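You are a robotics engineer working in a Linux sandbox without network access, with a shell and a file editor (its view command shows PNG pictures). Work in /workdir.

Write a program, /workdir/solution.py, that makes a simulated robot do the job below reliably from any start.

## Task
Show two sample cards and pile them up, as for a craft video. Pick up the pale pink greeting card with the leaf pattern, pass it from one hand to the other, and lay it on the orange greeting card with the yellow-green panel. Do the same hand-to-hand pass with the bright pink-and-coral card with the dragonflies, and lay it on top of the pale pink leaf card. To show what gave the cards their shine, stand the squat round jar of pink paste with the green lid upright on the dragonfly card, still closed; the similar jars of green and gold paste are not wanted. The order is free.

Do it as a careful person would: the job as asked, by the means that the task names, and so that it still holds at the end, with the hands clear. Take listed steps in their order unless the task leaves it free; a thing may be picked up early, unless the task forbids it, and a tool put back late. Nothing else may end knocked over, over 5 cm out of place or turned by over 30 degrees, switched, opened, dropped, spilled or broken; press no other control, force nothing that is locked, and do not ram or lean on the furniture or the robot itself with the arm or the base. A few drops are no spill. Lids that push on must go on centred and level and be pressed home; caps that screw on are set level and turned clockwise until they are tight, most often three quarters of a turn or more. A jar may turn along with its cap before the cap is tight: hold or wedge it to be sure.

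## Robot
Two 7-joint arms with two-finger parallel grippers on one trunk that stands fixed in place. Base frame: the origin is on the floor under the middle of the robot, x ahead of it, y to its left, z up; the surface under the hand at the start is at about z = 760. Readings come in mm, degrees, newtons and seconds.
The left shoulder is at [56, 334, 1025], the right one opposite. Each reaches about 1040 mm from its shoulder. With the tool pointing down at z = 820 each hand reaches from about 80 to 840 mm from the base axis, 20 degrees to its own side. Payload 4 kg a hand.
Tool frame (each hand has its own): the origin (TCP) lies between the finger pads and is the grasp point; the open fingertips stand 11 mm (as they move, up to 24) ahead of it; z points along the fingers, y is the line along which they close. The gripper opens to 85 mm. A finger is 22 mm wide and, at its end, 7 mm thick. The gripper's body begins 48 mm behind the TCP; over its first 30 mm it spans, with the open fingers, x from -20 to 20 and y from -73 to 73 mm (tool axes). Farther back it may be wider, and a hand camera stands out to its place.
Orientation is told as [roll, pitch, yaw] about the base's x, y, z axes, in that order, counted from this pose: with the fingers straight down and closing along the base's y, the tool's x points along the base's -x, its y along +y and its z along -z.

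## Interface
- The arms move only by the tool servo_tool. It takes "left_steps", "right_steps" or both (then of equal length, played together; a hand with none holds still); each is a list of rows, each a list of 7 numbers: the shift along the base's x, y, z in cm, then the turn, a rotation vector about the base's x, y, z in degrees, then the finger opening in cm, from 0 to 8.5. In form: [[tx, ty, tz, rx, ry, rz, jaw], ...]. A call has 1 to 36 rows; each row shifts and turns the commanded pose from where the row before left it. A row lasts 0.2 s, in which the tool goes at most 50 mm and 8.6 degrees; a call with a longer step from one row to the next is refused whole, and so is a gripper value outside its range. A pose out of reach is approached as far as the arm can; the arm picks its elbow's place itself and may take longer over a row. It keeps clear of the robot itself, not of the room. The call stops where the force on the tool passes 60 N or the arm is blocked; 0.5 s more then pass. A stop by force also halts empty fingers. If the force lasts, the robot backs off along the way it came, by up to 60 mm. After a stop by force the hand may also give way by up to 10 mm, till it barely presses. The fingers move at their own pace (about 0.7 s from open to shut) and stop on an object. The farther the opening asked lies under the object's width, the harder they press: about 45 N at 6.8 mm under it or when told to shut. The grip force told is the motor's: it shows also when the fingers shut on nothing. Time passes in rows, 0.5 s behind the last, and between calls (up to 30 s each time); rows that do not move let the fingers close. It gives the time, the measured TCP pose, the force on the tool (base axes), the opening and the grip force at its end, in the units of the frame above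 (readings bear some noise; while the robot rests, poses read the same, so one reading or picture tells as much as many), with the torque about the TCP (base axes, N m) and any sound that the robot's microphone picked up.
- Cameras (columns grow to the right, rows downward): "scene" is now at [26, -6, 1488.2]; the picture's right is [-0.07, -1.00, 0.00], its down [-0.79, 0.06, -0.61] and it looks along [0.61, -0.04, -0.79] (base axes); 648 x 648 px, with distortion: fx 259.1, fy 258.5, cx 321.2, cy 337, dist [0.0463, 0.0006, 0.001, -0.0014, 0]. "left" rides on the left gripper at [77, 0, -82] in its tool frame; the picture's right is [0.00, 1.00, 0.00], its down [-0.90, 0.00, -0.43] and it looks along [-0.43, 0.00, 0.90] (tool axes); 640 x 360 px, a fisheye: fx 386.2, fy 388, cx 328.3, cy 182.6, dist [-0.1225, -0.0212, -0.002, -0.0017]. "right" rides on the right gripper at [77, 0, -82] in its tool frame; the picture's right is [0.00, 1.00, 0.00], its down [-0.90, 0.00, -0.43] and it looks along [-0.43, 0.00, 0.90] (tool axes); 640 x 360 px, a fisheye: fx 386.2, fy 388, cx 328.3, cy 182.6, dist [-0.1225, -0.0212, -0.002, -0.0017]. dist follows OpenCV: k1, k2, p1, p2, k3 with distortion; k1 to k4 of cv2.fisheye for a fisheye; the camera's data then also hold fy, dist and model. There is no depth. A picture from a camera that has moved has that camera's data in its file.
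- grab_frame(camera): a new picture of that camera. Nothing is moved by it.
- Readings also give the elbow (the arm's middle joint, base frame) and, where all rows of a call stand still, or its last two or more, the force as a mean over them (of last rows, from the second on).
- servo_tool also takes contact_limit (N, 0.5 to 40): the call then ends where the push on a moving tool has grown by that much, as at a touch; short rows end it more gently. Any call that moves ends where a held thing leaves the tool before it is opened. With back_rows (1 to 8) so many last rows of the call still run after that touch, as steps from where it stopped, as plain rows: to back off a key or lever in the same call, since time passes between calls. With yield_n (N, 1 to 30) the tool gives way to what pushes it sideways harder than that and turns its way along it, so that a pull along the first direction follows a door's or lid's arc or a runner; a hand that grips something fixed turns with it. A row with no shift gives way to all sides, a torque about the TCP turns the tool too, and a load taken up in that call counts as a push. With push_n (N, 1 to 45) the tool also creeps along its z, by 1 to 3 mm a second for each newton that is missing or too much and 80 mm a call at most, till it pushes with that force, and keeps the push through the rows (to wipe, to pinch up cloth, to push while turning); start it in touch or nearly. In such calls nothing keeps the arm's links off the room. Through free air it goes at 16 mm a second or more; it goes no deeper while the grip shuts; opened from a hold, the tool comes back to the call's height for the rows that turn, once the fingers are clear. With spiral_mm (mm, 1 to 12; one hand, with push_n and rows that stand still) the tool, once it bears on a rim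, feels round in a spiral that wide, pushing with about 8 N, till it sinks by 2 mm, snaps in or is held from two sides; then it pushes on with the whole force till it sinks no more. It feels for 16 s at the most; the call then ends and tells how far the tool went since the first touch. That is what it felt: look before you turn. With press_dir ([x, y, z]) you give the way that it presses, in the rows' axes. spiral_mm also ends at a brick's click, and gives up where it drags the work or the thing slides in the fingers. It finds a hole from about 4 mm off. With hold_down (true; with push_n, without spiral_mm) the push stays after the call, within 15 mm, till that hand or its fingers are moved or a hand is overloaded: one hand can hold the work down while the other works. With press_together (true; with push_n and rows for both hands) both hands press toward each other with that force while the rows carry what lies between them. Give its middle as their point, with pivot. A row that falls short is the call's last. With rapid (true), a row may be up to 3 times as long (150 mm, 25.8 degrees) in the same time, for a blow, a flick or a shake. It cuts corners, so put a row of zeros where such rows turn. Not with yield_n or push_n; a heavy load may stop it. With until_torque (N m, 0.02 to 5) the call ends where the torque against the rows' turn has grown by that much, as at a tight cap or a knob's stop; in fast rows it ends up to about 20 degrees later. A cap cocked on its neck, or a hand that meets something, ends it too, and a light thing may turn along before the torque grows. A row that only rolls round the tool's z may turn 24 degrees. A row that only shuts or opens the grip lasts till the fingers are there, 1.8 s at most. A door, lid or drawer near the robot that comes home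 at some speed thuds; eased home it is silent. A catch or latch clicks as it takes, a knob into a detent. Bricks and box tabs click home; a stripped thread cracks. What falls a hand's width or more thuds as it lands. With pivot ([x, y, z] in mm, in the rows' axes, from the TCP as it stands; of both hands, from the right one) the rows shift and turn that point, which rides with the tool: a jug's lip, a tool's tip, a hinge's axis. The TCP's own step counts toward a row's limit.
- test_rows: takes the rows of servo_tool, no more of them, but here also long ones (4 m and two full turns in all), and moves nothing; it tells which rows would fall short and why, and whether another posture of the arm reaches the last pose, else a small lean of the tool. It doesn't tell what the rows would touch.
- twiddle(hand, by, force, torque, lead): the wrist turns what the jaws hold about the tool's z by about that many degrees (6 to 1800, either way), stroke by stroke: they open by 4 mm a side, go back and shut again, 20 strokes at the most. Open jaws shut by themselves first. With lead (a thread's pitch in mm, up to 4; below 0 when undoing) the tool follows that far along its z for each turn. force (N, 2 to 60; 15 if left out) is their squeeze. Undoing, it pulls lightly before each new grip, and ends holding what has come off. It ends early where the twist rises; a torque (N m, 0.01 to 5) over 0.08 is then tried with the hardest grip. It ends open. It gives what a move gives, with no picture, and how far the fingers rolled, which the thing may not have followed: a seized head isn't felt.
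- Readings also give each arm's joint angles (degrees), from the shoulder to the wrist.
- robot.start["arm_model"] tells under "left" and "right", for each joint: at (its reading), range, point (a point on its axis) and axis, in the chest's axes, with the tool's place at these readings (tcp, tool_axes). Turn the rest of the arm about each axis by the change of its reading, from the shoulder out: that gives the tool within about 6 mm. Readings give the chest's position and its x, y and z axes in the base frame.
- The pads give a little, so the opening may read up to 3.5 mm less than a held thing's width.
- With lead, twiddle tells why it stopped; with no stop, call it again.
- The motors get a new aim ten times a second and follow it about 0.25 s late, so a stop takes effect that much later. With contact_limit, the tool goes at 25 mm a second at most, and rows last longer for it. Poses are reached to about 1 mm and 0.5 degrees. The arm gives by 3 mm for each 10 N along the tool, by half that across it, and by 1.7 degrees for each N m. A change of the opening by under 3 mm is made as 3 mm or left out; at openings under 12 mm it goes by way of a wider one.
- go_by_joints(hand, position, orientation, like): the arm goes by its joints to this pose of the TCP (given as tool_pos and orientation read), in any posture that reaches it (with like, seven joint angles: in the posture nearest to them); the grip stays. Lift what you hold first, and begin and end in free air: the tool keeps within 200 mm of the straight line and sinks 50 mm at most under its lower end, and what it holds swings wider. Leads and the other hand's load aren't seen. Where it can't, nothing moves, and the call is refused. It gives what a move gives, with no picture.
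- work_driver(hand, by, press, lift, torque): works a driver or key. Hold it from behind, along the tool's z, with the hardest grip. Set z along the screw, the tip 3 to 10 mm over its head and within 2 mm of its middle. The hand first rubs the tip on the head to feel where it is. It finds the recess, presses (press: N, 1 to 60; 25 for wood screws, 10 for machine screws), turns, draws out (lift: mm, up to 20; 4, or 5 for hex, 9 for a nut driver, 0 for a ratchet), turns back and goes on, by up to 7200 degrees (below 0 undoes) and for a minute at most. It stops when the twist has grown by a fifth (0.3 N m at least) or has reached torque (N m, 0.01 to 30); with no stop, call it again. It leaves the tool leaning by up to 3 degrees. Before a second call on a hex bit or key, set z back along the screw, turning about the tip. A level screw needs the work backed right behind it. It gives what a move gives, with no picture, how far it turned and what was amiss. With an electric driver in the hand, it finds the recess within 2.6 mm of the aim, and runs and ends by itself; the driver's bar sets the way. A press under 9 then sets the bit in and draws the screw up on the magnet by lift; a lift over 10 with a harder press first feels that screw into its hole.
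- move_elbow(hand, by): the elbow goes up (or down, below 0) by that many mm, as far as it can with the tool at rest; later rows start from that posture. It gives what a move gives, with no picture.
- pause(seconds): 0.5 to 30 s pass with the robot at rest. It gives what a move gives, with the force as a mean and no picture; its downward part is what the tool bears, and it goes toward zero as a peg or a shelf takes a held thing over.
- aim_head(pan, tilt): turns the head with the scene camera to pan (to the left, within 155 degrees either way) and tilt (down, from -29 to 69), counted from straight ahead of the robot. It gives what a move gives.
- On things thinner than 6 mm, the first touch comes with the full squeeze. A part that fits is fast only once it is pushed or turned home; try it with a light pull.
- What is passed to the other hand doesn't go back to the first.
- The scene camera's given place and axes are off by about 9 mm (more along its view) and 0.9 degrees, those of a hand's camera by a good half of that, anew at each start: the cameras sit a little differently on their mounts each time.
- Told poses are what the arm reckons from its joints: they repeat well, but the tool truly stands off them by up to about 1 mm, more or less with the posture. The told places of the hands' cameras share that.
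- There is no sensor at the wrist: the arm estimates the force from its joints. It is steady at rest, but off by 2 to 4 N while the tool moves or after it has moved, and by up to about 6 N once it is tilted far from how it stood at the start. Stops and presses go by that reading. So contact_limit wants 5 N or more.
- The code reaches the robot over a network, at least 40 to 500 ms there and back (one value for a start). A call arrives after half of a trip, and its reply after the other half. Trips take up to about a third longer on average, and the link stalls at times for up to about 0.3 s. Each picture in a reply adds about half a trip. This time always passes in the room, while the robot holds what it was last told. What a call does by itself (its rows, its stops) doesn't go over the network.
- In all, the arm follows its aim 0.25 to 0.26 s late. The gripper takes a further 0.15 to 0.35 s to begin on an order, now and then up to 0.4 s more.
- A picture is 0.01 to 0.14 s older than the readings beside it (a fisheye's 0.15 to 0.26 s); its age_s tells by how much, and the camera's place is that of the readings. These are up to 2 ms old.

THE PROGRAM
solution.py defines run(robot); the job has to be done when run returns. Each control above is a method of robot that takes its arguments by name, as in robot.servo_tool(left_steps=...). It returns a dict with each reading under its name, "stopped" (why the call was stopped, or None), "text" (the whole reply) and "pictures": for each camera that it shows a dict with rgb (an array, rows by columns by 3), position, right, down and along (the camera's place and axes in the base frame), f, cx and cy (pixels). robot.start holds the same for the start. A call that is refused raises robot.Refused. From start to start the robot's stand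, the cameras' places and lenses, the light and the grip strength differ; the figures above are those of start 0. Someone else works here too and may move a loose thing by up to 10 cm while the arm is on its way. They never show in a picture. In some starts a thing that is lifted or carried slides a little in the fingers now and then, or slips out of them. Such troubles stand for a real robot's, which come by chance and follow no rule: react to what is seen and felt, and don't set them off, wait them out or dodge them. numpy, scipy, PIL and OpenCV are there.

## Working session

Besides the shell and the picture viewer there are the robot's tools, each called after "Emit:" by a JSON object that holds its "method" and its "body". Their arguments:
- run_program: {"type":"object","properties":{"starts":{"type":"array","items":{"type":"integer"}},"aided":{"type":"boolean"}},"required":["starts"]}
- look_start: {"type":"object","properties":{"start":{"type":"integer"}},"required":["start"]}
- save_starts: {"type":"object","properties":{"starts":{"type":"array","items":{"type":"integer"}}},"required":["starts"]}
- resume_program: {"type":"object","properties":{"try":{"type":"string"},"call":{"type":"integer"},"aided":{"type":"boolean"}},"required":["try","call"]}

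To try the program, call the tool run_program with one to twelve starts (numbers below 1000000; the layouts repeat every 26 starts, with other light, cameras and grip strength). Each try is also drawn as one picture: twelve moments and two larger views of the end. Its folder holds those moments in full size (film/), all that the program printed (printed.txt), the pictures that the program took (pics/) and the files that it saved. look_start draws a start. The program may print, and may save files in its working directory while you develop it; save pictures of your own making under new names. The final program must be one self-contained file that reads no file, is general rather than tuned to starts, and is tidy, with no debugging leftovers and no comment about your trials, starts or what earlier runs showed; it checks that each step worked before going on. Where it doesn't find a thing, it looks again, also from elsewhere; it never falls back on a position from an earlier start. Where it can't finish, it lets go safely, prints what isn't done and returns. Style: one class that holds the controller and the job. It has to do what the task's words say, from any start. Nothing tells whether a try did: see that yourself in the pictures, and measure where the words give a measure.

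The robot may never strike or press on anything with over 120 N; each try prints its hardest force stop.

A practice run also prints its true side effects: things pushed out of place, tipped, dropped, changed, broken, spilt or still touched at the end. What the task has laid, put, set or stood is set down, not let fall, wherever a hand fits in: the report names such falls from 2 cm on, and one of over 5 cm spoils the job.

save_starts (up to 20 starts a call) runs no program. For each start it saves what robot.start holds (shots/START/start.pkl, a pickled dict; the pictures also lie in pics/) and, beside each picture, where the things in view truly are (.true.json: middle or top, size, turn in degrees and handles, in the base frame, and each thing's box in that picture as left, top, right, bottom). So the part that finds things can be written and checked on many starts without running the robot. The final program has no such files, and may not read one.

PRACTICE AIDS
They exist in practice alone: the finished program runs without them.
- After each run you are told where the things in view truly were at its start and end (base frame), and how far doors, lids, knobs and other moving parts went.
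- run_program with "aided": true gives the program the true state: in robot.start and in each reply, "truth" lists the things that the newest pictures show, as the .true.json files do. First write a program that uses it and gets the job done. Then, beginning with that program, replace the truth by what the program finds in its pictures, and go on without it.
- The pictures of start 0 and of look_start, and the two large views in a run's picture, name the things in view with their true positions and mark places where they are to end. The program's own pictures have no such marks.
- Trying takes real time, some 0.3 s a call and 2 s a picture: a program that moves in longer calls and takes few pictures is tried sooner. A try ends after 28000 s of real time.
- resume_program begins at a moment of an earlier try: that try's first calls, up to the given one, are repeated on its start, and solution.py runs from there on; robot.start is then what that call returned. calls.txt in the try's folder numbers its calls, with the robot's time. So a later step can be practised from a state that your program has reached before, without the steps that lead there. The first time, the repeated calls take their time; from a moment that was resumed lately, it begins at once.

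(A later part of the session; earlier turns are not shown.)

```bash
cd /workdir; sed -n 331,700p dev/main.py
```

```text
            raise RuntimeError("the cards show in too few views")
        usual_error = np.tile([12, 12, 16, 1.2, 1.2, 1.2], 2)

        def spread(values):
            self.mounts.update(left=values[:6], right=values[6:12])
            misses = [values[:12] / usual_error]
            for z, own in zip(values[12:], matches):
                points = np.array([self.hit(match.view, match.pixels, level(z))[:, :2] for match in own])
                good = np.array([match.good for match in own])
                mean = (points * good[..., None]).sum(0) / np.maximum(good.sum(0), 1)[:, None]
                misses.append((points - mean)[good].ravel())
            return np.concatenate(misses)

        start = np.r_[self.mounts["left"], self.mounts["right"], [card.pose[0][2] for card in cards]]
        fit = least_squares(spread, start, loss="soft_l1", f_scale=0.7, x_scale="jac").x
        return fit[12:], np.sqrt(np.mean(spread(fit) ** 2))

    def tour(self):
        """Look at the cards from all round with both hands, which also unwinds the wrists.

        Returns all the views and, for each card, the one that shows it from straight above.
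        """
        views, best = [], {}
        stands = [self.pale, self.dragonfly]
        for cards, azimuth, lean in ((stands, 180, 0), (stands, 90, 25), (stands, 0, 15),
                                     ([self.orange], 0, 30), (stands, -90, 0)):
            middle = np.mean([card.pose[0] for card in cards], axis=0)
            if len(cards) == 1:
                middle[1] = (middle[1] + self.jar.pose[0][1]) / 2
            self.move({hand: [aimed(middle + [0, 132 * side, 0], 290, pointing(-azimuth * side, 90 - lean))]
                       for hand, side in SIDE.items()})
            pair = {hand: self.look(hand) for hand in HANDS}
            views += pair.values()
            for card in cards if azimuth in (180, 0) else []:
                best[card.name] = pair["left" if card.pose[0][1] > middle[1] else "right"]
                self.outline(best[card.name], card, np.arange(TABLE, TABLE + 150, 10))
        middle = np.mean([card.pose[0] for card in stands], axis=0)
        self.move({hand: [self.watching(hand, middle + [30, 86 * side, 0], 75, 35)] for hand, side in SIDE.items()})
        return views + [self.look(hand) for hand in HANDS], best

    def outline(self, view, card, heights):
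        """Put the card's pose right by its coloured outline in a view from above."""
        score, pose = self.spot(view, card, card.pose[0], (220, 220), heights, 3)
        if score < 0.45:
            raise RuntimeError(f"the {card.name} is not where it was")
        yaws = heading(pose[1][:, 0]) + np.arange(-7, 7.1, 0.5)
        card.pose = self.spot(view, card, pose[0], (130, 130), [pose[0][2]], 1.5, yaws)[1]

    def survey(self):
        """Find everything, learn the cards' prints and calibrate the hand cameras on them."""
        self.move({hand: [self.aside(hand)] for hand in HANDS})
        cards, view = [self.pale, self.dragonfly, self.orange], None
        for thing in cards + [self.jar]:
            view = self.search(thing, range(TABLE, TABLE + 160, 20), view)
        views, best = self.tour()
        for slack in (5, 2.5):
            for card in cards:
                self.learn(best[card.name], card)
            heights, disagreement = self.calibrate(views, cards, slack)
            for card, z in zip(cards, heights):
                self.outline(best[card.name], card, [z])
        if disagreement > 1.2:
            raise RuntimeError("the views of the cards disagree")
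        for card in cards:
            self.learn(best[card.name], card)
        mat = self.orange.pose[0] - [0, 0, CARD_THICK]
        self.jar.pose = np.append(self.jar.pose[0][:2], mat[2] + JAR_HEIGHT), np.eye(3)
        self.locate_jar(best[self.orange.name])
        score, pose = self.spot(best[self.orange.name], self.pads, mat, (250, 250), [mat[2] + 35], 3)
        self.pads.pose = pose if score > 0.25 else None

    @staticmethod
    def aside(hand):
        return np.array([480, 340 * SIDE[hand], TABLE + 280.0]), TOOL_DOWN

    def locate(self, card, hand):
        """Measure anew where a lying card is, with this hand's camera; tell how far it has gone."""
        before = card.pose
        for azimuth in (None, 60, 80):
            if azimuth:
                self.search(card, [before[0][2]])
                self.move({hand: [self.watching(hand, card.pose[0], azimuth, 45, 340)]})
            view = self.look(hand)
            guess = card.pose[0], before[1]
            match = self.match(view, card, guess) or self.match(view, card, guess, 120, 40)
            if match:
                card.pose = match.pose
                return apart(before, card.pose) + abs(heading(before[1].T @ card.pose[1][:, 0]))
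        raise RuntimeError(f"the {card.name} is not to be seen")

    def follow(self, card, view):
        """Make sure that the card is still held, and measure how it sits in the fingers."""
        if self.now[card.hand + "_finger_gap"] < 1:
            raise RuntimeError(f"the {card.name} has slipped out of the fingers")
        tool = self.pose(card.hand)
        card.pose = chain(tool, card.in_hand)
        match = self.match(view, card, card.pose) or self.match(view, card, card.pose, 60, 40)
        if match:
            card.pose, card.in_hand = match.pose, chain(inverse(tool), match.pose)

    def locate_jar(self, view, reach=130):
        """Measure where the jar is in a hand's view; False if no pink-labelled green lid shows."""
        x, y, z = self.jar.pose[0]
        score, pose = self.spot(view, self.jar, (x, y), (reach, reach), [z], 1.5)
        label = self.flatten(view, cv2.inRange(view.lab, *PINK_LABEL), pose, (22, 22))
        if score < 0.45 or label.mean() / 255 < 0.04:
            return False
        self.jar.pose = pose
        return True

    # Cards

    @staticmethod
    def pinch(card, hand, along, depth, slant):
        """The tool pose that takes the card by its faces at the long edge on the hand's side."""
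        side = SIDE[hand]
        tip = np.array([along, side * (card.size[1] / 2 - depth), -CARD_THICK / 2])
        return backed(chain(card.pose, (tip, pointing(-side * (90 - slant), 0, 90 * side))), FINGER_AHEAD)

    def take(self, card, hand):
        """Shut the fingers on the card; if it isn't between them, open them again."""
        if not 1 < self.grip(hand, 0) < 8:
            self.grip(hand, JAWS_CARD)
            return False
        tool = self.pose(hand)
        place, axes = chain(inverse(tool), card.pose)
        place[1] = np.sign(axes[1, 2]) * CARD_THICK / 2
        card.hand, card.in_hand = hand, (place, axes)
        return True

    def pick_up(self, card, hand):
        """Take the card at the end that overhangs its stand, while the other hand watches."""
        other, above = OTHER[hand], np.array([30, 0, 90])
        self.jaws[hand] = JAWS_CARD
        way = []
        for _ in range(TRIES + 1):
            grip = self.pinch(card, hand, 13 - card.size[0] / 2, 38, 17)
            before = backed(grip, 100)
            self.move({hand: way + [shifted(before, above), before], other: [self.watching(other, card.pose[0])]})
            way = [shifted(before, above)]
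            if self.locate(card, other) > 4:
                continue
            grip = self.pinch(card, hand, 13 - card.size[0] / 2, 38, 17)
            self.move({hand: [grip]}, stride=15)
            if self.locate(card, other) < 8 and self.take(card, hand):
                return
            self.move({hand: [before]}, stride=20)
        raise RuntimeError(f"the {card.name} could not be taken")

    def hand_over(self, card, below):
        """Show the card and pass it to the other hand, which grips it so as to lay it down well."""
        giver, taker = card.hand, OTHER[card.hand]
        self.jaws[taker] = JAWS_CARD
        tool, shown = self.pose(giver), chain((SHOW_AT, turn("z", -5)), inverse(card.in_hand))
        watch = self.watching(taker, SHOW_AT, 70, 30, 300)
        self.move({taker: [watch], giver: [backed(tool, 0, 40)]}, stride=25)
        self.move({giver: [shifted(tool, [60, 0, 90]), shown]}, stride=25)
        slant = np.clip(-SIDE[taker] * heading(below.pose[1][:, 0]), 10, 25)
        along = -9 - (card.size[1] / 2 - 28) * np.tan(np.radians(slant))
        for _ in range(TRIES):
            self.follow(card, self.look(taker))
            grip = self.pinch(card, taker, along, 28, slant)
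            self.move({taker: [backed(grip, 80)]})
            self.move({taker: [grip]}, stride=15)
            if self.take(card, taker):
                self.grip(giver, JAWS_CARD)
                self.move({giver: [backed(self.pose(giver), 80), self.watching(giver, SHOW_AT, 70, 30, 300)]}, 30)
                return
            self.move({taker: [backed(grip, 80), watch]}, stride=25)
        raise RuntimeError(f"the {card.name} could not be passed")

    def place_on(self, card, below):
        """The pose for the card on the one below, and the way along its y that is free of the ink pads."""
        yaw = np.clip(heading(below.pose[1][:, 0]), -35, 35)
        goal, free = (below.pose[0] + [0, 0, CARD_THICK], turn("z", yaw)), 0
        if self.pads.pose is not None and apart(goal, self.pads.pose) < 190:
            ahead, beside, _ = np.sign(chain(inverse(goal), self.pads.pose)[0])
            spare = (card.size - below.size) / 2
            goal, free = slid(goal, -ahead * spare[0], -beside * (spare[1] + (5 if below is self.orange else 0))), -beside
        return goal, free

    def lay(self, card, below):
        """Rest the card's free edge on the pile, let the held edge down and draw the fingers out."""
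        hand, other, side = card.hand, OTHER[card.hand], SIDE[card.hand]
        width = card.size[1]

        def leaning(tilt, lift=0, across=0):
            edge = chain(goal, (np.array([0, across - side * width / 2, lift]), turn("x", side * tilt)))
            return slid(edge, across=side * width / 2)

        def carrying(*how):
            return chain(leaning(*how), inverse(card.in_hand))

        for _ in range(TRIES):
            goal, free = self.place_on(card, below)
            self.move({hand: [carrying(15, 140, 90 * side), carrying(LAY_TILT, 80, 90 * side)]}, stride=30)
            self.move({other: [self.watching(other, goal[0] + [0, 0, 50], 55, 45, 330)]})
            if self.locate(below, other) < 15:
                break
        goal, free = self.place_on(card, below)
        self.move({hand: [carrying(LAY_TILT, 70, 20 * free)]}, stride=25)
        self.follow(card, self.look(other))
        self.move({hand: [carrying(LAY_TILT, 16, 20 * free)]}, stride=15)
        self.follow(card, self.look(other))
        self.move({hand: [carrying(LAY_TILT, 2)]}, stride=8)
        self.grip(hand, JAWS_CARD)
        card.hand, card.pose = None, goal

        tool = self.pose(hand)
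        held_edge = [slid(leaning(tilt), across=side * width / 2)[0] for tilt in range(LAY_TILT, -1, -1)]
        rest = chain(inverse(tool), (held_edge[0], tool[1]))[0]
        rest[1] = -np.sign(tool[1][2, 1]) * JAWS_CARD / 2
        tips = np.array([[x * FINGER_WIDTH / 2, y * (JAWS_CARD / 2 + FINGER_THICK), FINGER_AHEAD]
                         for x in (-1, 1) for y in (-1, 1)])
        way = []
        for count, edge in enumerate(held_edge[6:]):
            axes = goal[1] @ turn("x", side * min(0.6 * count, 12)) @ goal[1].T @ tool[1]
            pose = edge - [0, 0, CARD_THICK] - axes @ rest, axes
            room = pose[0][2] + (tips @ axes[2]).min() - below.pose[0][2] - 3.5
            if room < 0:
                break
            way += [pose] if count % 3 == 2 else []
        self.move({hand: way + [backed(pose, 0, max(-room, 0))]}, stride=10)
        out = shifted(self.pose(hand), goal[1] @ [0, 25 * side, 4])
        self.move({hand: [out]}, stride=5)
        self.move({hand: [shifted(out, goal[1] @ [0, 10 * side, 70]), self.resting(hand)]})
        self.locate(card, other)
        self.move({other: [self.resting(other)]})
        if apart(card.pose, below.pose) > 45:
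            raise RuntimeError(f"the {card.name} lies askew on the {below.name}")

    def show_and_pile(self, card, below, hand):
        self.pick_up(card, hand)
        self.hand_over(card, below)
        self.lay(card, below)

    # Jar

    def jar_grip(self, hand):
        """The steepest grip across the jar's lid that the arm reaches with some room to spare."""
        place = self.jar.pose[0] - [0, 0, 5]
        azimuth = np.clip(heading(place - [0, 330 * SIDE[hand], 0]), -12, 12)
        for pitch in range(56, 27, -4):
            grip = place, pointing(azimuth, pitch)
            far = shifted(grip, [10, 0, 0])
            if self.in_reach(hand, [backed(grip, 130, 20), far, backed(far, 0, JAR_LIFT)]):
                return grip
        raise RuntimeError("the jar is out of reach")

    def round_the_pads(self, start, end):
        """Points from start to end that keep a carried jar and the fingers off the ink pads."""
        points = np.linspace(start, end, 9)
        if self.pads.pose is not None:
            away = (points - self.pads.pose[0]) * [1, 1, 0]
            distance = np.linalg.norm(away, axis=1)
            gone = np.linalg.norm(points - start, axis=1)
            room = np.minimum(np.minimum(distance[0] + 0.4 * gone, distance[-1] + 0.4 * gone[::-1]), 125)
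            points += away * np.maximum(room / distance - 1, 0)[:, None]
        return points

    def take_jar(self, hand):
        """Come up to the jar in stages, looking each time, and grip it."""
        self.jaws[hand] = JAWS_WIDE
        grip = self.jar_grip(hand)
        for _ in range(TRIES + 2):
            for distance in (130, 50):
                self.move({hand: [backed(grip, distance, distance / 6)]})
                if not self.locate_jar(self.look(hand)):
                    self.move({hand: [backed(grip, 130, 100)]})
                    if not self.locate_jar(self.look(hand), 220):
                        self.move({hand: [self.facing(hand)]})
                        self.search(self.jar, [self.jar.pose[0][2]])
                    break
                if apart(shifted(self.jar.pose, [0, 0, -5]), grip) > distance / 6:
                    break
            else:
                grip = self.jar.pose[0] - [0, 0, 5], grip[1]
                self.move({hand: [grip]}, stride=8, contact_limit=8)
                if apart(self.pose(hand), grip) < 6 and 62 < self.grip(hand, 55) < 74:
                    return
                self.grip(hand, JAWS_WIDE)
            self.move({hand: [backed(grip, 130, 22)]})
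            grip = self.jar_grip(hand)
        raise RuntimeError("the jar could not be taken")

    @staticmethod
    def facing(hand):
        return np.array([650, 200 * SIDE[hand], TABLE + 240.0]), pointing(-10 * SIDE[hand], 70)

    def stand_jar(self, card):
        """Carry the jar low, so that a slip does no harm, and set it down in the middle of the card."""
        hand = "left" if self.jar.pose[0][1] > 0 else "right"
        side = SIDE[hand]
        self.jaws[hand] = JAWS_WIDE
        self.move({hand: [(np.array([600, 280 * side, TABLE + 240.0]), pointing(70 * side, 90)), self.facing(hand)]})
        for _ in range(TRIES):
            self.take_jar(hand)
            place, axes = self.pose(hand)
            stand = card.pose[0] + [0, 0, JAR_HEIGHT - 5]
            over = np.append(stand[:2], place[2] + JAR_LIFT)
            way = [(point, axes) for point in self.round_the_pads(place + [0, 0, JAR_LIFT], over)]
            self.move({hand: way}, stride=15)
            self.move({hand: [(stand - [0, 0, 8], axes)]}, stride=3, contact_limit=6)
            self.grip(hand, JAWS_WIDE)
            self.jar.pose = card.pose[0] + [0, 0, JAR_HEIGHT], np.eye(3)
            self.move({hand: [backed(self.pose(hand), 60, 20), backed((stand, axes), 130, 80)]}, stride=25)
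            if self.locate_jar(self.look(hand)) and apart(self.jar.pose, shifted(card.pose, [0, 0, JAR_HEIGHT])) < 30:
                self.move({hand: [self.facing(hand)]})
                return
        raise RuntimeError("the jar could not be set down on the card")

    # The job

    def unwind(self):
        for hand in HANDS:
            if self.now[hand + "_joint angles"][1] < 0:
                self.now = self.robot.go_by_joints(hand=hand, position=self.aside(hand)[0].tolist(),
                                                   orientation=[0, 0, 0], like=ELBOW_UP)

    def run(self):
        self.unwind()
        self.survey()
        self.move({hand: [self.resting(hand)] for hand in HANDS})
        first = "left" if self.pale.pose[0][1] > self.dragonfly.pose[0][1] else "right"
        self.show_and_pile(self.pale, self.orange, first)
        self.show_and_pile(self.dragonfly, self.pale, OTHER[first])
        self.stand_jar(self.dragonfly)


def run(robot):
    CardShow(robot).run()
```

```bash
cd /workdir; cat dev/trace.py; cat dev/mock.py; ls; ls tries 2>/dev/null
```

```text
# ---- practice-only tracing ----
import time as _time, traceback as _tb, pickle as _pk
_LOG=open('log.txt','w')
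print_=print
def _log(*a): print_(*a,file=_LOG,flush=True)
def _p(pose): return 'None' if pose is None else '(%.1f %.1f %.1f y%.1f)'%(*pose[0],heading(pose[1][:,0]))
_NAMES={'pale pink greeting card':'P','dragonfly greeting card':'D','orange greeting card':'O','pink mousse jar':'J'}
class _Robot:
    def __init__(s,r): s._r=r; s.start=r.start; s.Refused=r.Refused; s.n=0
    def __getattr__(s,name):
        f=getattr(s._r,name)
        def call(**k):
            r=f(**k); s.n+=1
            if name=='grab_frame':
                seen={}
                for t in r.get('truth',[]):
                    if t['name'] in _NAMES: seen.setdefault(_NAMES[t['name']],t)
                _log(f'#{s.n} pic',k['camera'],*[f"{n}{[int(x) for x in t['centre']]}y{t['yaw']+90:.0f}t{t['tilt']}" for n,t in seen.items()])
            elif name=='test_rows': _log(f'#{s.n} test',r['text'][:150])
            else:
                hs=[h for h in HANDS if h+'_steps' in k or k.get('hand')==h]
                _log(f'#{s.n}',name[:5],r['time_s'],*[f"{h[0].upper()}{np.round(r[h+'_tool_pos']).astype(int).tolist()} g{r[h+'_finger_gap']} F{np.linalg.norm(r[h+'_ft_force']):.0f} q{np.round(r[h+'_joint angles']).astype(int).tolist()}".replace(', ',',') for h in hs],
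                     'STOP '+r['stopped'] if r['stopped'] else '',*['NOTE '+kk+': '+str(v) for kk,v in r.items() if 'reach' in kk or 'sound' in kk or 'heard' in kk])
            return r
        return call
def _wrap(name,show):
    f=getattr(CardShow,name)
    def g(self,*a,**k):
        if show is None: _log('==',name,*[getattr(x,'name',x) for x in a if isinstance(x,(str,SimpleNamespace))])
        r=f(self,*a,**k)
        if show: _log('   ',name,show(self,a,r))
        return r
    setattr(CardShow,name,g)
_wrap('spot',lambda s,a,r:f'{a[1].name} {r[0]:.2f} {_p(r[1])}')
_wrap('calibrate',lambda s,a,r:f"{np.round(r[0],1)} rms {r[1]:.2f} {np.round(s.mounts['left'],1)} {np.round(s.mounts['right'],1)}")
_m=CardShow.match
def _match(self,view,card,pose,*a):
    r=_m(self,view,card,pose,*a)
    if len(a)<3: _log('    match',card.name,a,'guess',_p(pose),'->',_p(r.pose)+' n%d'%r.good.sum() if r else None)
    return r
CardShow.match=_match
for _n in('survey','pick_up','hand_over','lay','take_jar','stand_jar','recover','fetch_card','clear_away','free_hands','bring_to_edge'):
    if hasattr(CardShow,_n): _wrap(_n,None)
def print(*a): _log('PRINT',*a); print_(*a)
_run=run
def run(robot):
    try: _run(_Robot(robot))
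    except Exception as e:
        _log('CRASH',_tb.format_exc()); print_('CRASH',repr(e)[:200])
import pickle,numpy as np,cv2,sys,os,runpy
from scipy.spatial.transform import Rotation as Rot
R0=np.diag([-1.,1,-1]); TEX=pickle.load(open('/workdir/dev/tex.pkl','rb')); S0=pickle.load(open('/workdir/shots/0/start.pkl','rb'))
def Rz(a): return Rot.from_euler('z',a,degrees=True).as_matrix()
def Ry(a): return Rot.from_euler('y',a,degrees=True).as_matrix()
def flat(c): return np.full((2,2,3),c,np.uint8)
NAME={'P':'pale pink greeting card','D':'dragonfly greeting card','O':'orange greeting card','J':'pink mousse jar'}
class Mock:
    class Refused(Exception): pass
    def __init__(s,seed=0,hook=None):
        g=s.g=np.random.default_rng(seed); s.hook=hook; s.n=0; s.t=0
        s.tool={h:[np.array(S0[h+'_tool_pos']),R0.copy()] for h in('left','right')}; s.gap={'left':85.,'right':85.}; s.held={}; s.cmd={'left':85.,'right':85.}
        s.o={'P':[np.array([450,-100,859.]),np.eye(3)],'D':[np.array([483,132,849.]),np.eye(3)],'O':[np.array([727,62,768.]),Rz(-21)],'J':[np.array([857,-59,806.]),Rz(2)]}
        s.half={'P':(84.5,64.5),'D':(90.5,66.5),'O':(78.5,63.5),'J':(33.5,33.5)}
        s.err={c:(g.normal(0,3 if c!='scene' else 8,3),Rot.from_rotvec(g.normal(0,.35 if c!='scene' else .7,3),degrees=True).as_matrix()) for c in('left','right','scene')}
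        s.head=(0,50); s.rays={}; s.box=np.array([480,-100.]); s.rack=np.array([480,150.])
        for c in s.err:
            p=S0['pictures'][c]; h,w=p['rgb'].shape[:2]; uv=np.stack(np.meshgrid(np.arange(w),np.arange(h)),-1).reshape(-1,1,2).astype(float)
            K=np.array([[p['f'],0,p['cx']],[0,p['fy'],p['cy']],[0,0,1]]); d=np.array(p['dist'],float)
            n=(cv2.fisheye.undistortPoints(uv,K,d[:4]) if c!='scene' else cv2.undistortPoints(uv,K,d)).reshape(h,w,2)
            s.rays[c]=np.dstack([np.clip(n,-20,20),np.ones((h,w))]).astype(np.float32)
        s.start=s.read()
    def read(s,stopped=None):
        r={'stopped':stopped,'text':'','time_s':round(s.t,1)}
        for h,(p,R) in s.tool.items():
            r.update({h+'_tool_pos':p.round(1).tolist(),h+'_orientation':Rot.from_matrix(R@R0.T).as_euler('xyz',degrees=True).tolist(),h+'_finger_gap':s.gap[h],h+'_ft_force':[0,0,0],h+'_joint angles':[0,30,0,90,0,80,140],h+'_grasp_force':0})
        return r
    def surface(s,c,skip):
        z=766 if 560<c[0]<930 and -155<c[1]<450 else 760
        if np.abs(c[:2]-s.box).max()<65: z=856.5
        if (np.abs(c[:2]-s.rack)<[60,85]).all(): z=846.5
        for k in 'OPD':
            q=s.o[k][1].T@(c-s.o[k][0])
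            if k!=skip and k not in[v[0] for v in s.held.values()] and (np.abs(q[:2])<s.half[k]).all() and q[2]>-1: z=max(z,s.o[k][0][2])
        return z
    def drop(s,k):
        c,F=s.o[k]; c=c.copy(); c[2]=s.surface(c,k)+(40 if k=='J' else 2.6); s.o[k]=[c,Rz(np.degrees(np.arctan2(F[1,0],F[0,0])))]
    def jaws(s,h,g):
        p,R=s.tool[h]; s.cmd[h]=g
        if h in s.held:
            k=s.held[h][0]
            if g>(69 if k=='J' else 3):
                del s.held[h]; s.gap[h]=g
                if k not in[v[0] for v in s.held.values()]: s.drop(k)
            return
        for k,(c,F) in s.o.items():
            q=F.T@(p+R[:,2]*(0 if k=='J' else 12)-c)
            if (k=='J' and g<67<s.gap[h] and np.hypot(*q[:2])<12 and -20<q[2]<8) or (k!='J' and g<2<s.gap[h] and abs(q[2])<12 and (np.abs(q[:2])<s.half[k]).all() and abs(R[:,1]@F[:,2])>.8):
                s.held[h]=(k,R.T@(c-p),R.T@F); s.gap[h]=68.8 if k=='J' else 2.5; return
        s.gap[h]=g
    def slip(s,h):
        k=s.held.pop(h)[0]; s.drop(k); s.gap[h]=s.cmd[h]; return 'the held thing has left the tool'
    def servo_tool(s,left_steps=None,right_steps=None,contact_limit=None,**kw):
        s.n+=1; rows={h:r for h,r in(('left',left_steps),('right',right_steps)) if r}
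        assert len({len(r) for r in rows.values()})==1 and all(1<=len(r)<=36 for r in rows.values())
        for i in range(len(next(iter(rows.values())))):
            for h,r in rows.items():
                r=np.array(r[i]); assert np.linalg.norm(r[:3])<=5 and np.linalg.norm(r[3:6])<=8.6 and 0<=r[6]<=8.5
                T=s.tool[h]; T[0]=T[0]+r[:3]*10; T[1]=Rot.from_rotvec(r[3:6],degrees=True).as_matrix()@T[1]; s.jaws(h,r[6]*10)
                if h in s.held:
                    k,a,A=s.held[h]; s.o[k]=[T[0]+T[1]@a,T[1]@A]
                    if k=='J' and contact_limit and s.o[k][0][2]-40<s.surface(s.o[k][0],k): return s.read('touch')
                elif s.gap[h]<12:
                    for k in 'PD':
                        c,F=s.o[k]; q=F.T@(T[0]+24*T[1][:,2]-c)
                        if q[2]<.5 and (np.abs(q[:2])<s.half[k]).all():
                            if r[2]<0 and contact_limit: return s.read('touch')
                            s.o[k][0]=c+[r[0]*10,r[1]*10,0]; s.drop(k)
            s.t+=.2
            st=s.hook(s) if s.hook else None
            if st: return s.read(st)
        s.t+=.7; return s.read()
    def test_rows(s,left_steps=None,right_steps=None):
        h='left' if left_steps else 'right'; p,R=s.tool[h]
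        for r in left_steps or right_steps:
            p=p+np.array(r[:3])*10; R=Rot.from_rotvec(r[3:6],degrees=True).as_matrix()@R
            if not 243<np.linalg.norm(p-310*R[:,2]-[56,334 if h=='left' else -334,1025])<735: return {'text':'short','stopped':None}
        return {'text':'every row is in reach','stopped':None}
    def aim_head(s,pan,tilt): s.head=(pan,tilt); return s.read()
    def pause(s,seconds): return s.read()
    def grab_frame(s,camera):
        if camera=='scene': p=np.array([26,0,1488.]); A=Rz(s.head[0])@Ry(s.head[1])@np.array([[0,0,1],[-1,0,0],[0,-1,0.]])
        else: t,R=s.tool[camera]; p=t+R@[77,0,-82]; A=R@Ry(-25.5)@np.array([[0,-1,0],[1,0,0],[0,0,1.]])
        e=s.err[camera]; P=p+A@e[0]; D=s.rays[camera]@(A@e[1]).T.astype(np.float32)
        I=np.eye(3); Q=[((700,0,760),I,(400,900),flat(150)),((745,147,766),I,(185,302),flat(15)),((750,-60,766.1),I,(160,80),flat(155))]
        Q+=[((*s.box,z),I,(65,65),flat((110,55,80))) for z in range(766,857,15)]+[((*s.rack,z),I,(60,85),flat((100,80,50))) for z in range(770,847,15)]
        Q+=[((770,-68,z),Rz(-29),(38,38),flat((35,45,70))) for z in range(770,822,10)]+[((770,-68,821),Rz(-29),(25,25),flat((150,135,40)))]
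        Q+=[(c,F,s.half[k],TEX[k]) for k,(c,F) in s.o.items()]
        img=np.full(D.shape,120,np.uint8); depth=np.full(D.shape[:2],1e9,np.float32)
        for c,F,half,tex in Q:
            o=(F.T@(P-c)).astype(np.float32); d=D@F.astype(np.float32); t=-o[2]/(d[...,2]+1e-9); u=o[0]+t*d[...,0]; v=o[1]+t*d[...,1]
            m=(t>0)&(t<depth)&(abs(u)<half[0])&(abs(v)<half[1])
            if half[0]==33.5: m&=np.hypot(u,v)<33.5
            depth[m]=t[m]
            img[m]=tex[0,0] if len(tex)==2 else cv2.remap(tex,((v+half[1])*2).astype(np.float32),((u+half[0])*2).astype(np.float32),cv2.INTER_LINEAR,borderMode=cv2.BORDER_REPLICATE)[m]
        img=np.clip(cv2.GaussianBlur(img,(0,0),.7)+s.g.normal(0,2,img.shape),0,255).astype(np.uint8)
        pic=dict(S0['pictures'][camera],rgb=img,position=p.tolist(),right=A[:,0].tolist(),down=A[:,1].tolist(),along=A[:,2].tolist()); s.last=img
        return {'stopped':None,'pictures':{camera:pic},'truth':[dict(name=NAME[k],centre=c.round().tolist(),yaw=np.degrees(np.arctan2(F[1,0],F[0,0]))-90,tilt=0) for k,(c,F) in s.o.items()]}
def go(seed=0,hook=None,file='/workdir/solution.py'):
    os.makedirs('/workdir/tmp/mock',exist_ok=True); os.chdir('/workdir/tmp/mock')
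    m=Mock(seed,hook); runpy.run_path(file)['run'](m)
    print('END',{k:(v[0].round().tolist(),round(np.degrees(np.arctan2(v[1][1,0],v[1][0,0])))) for k,v in m.o.items()},m.held.keys(),m.n,round(m.t)); return m
if __name__=='__main__': go()
dev
mont.py
pics
runs
shots
solution.py
start0
tmp
tools_truth.py
```

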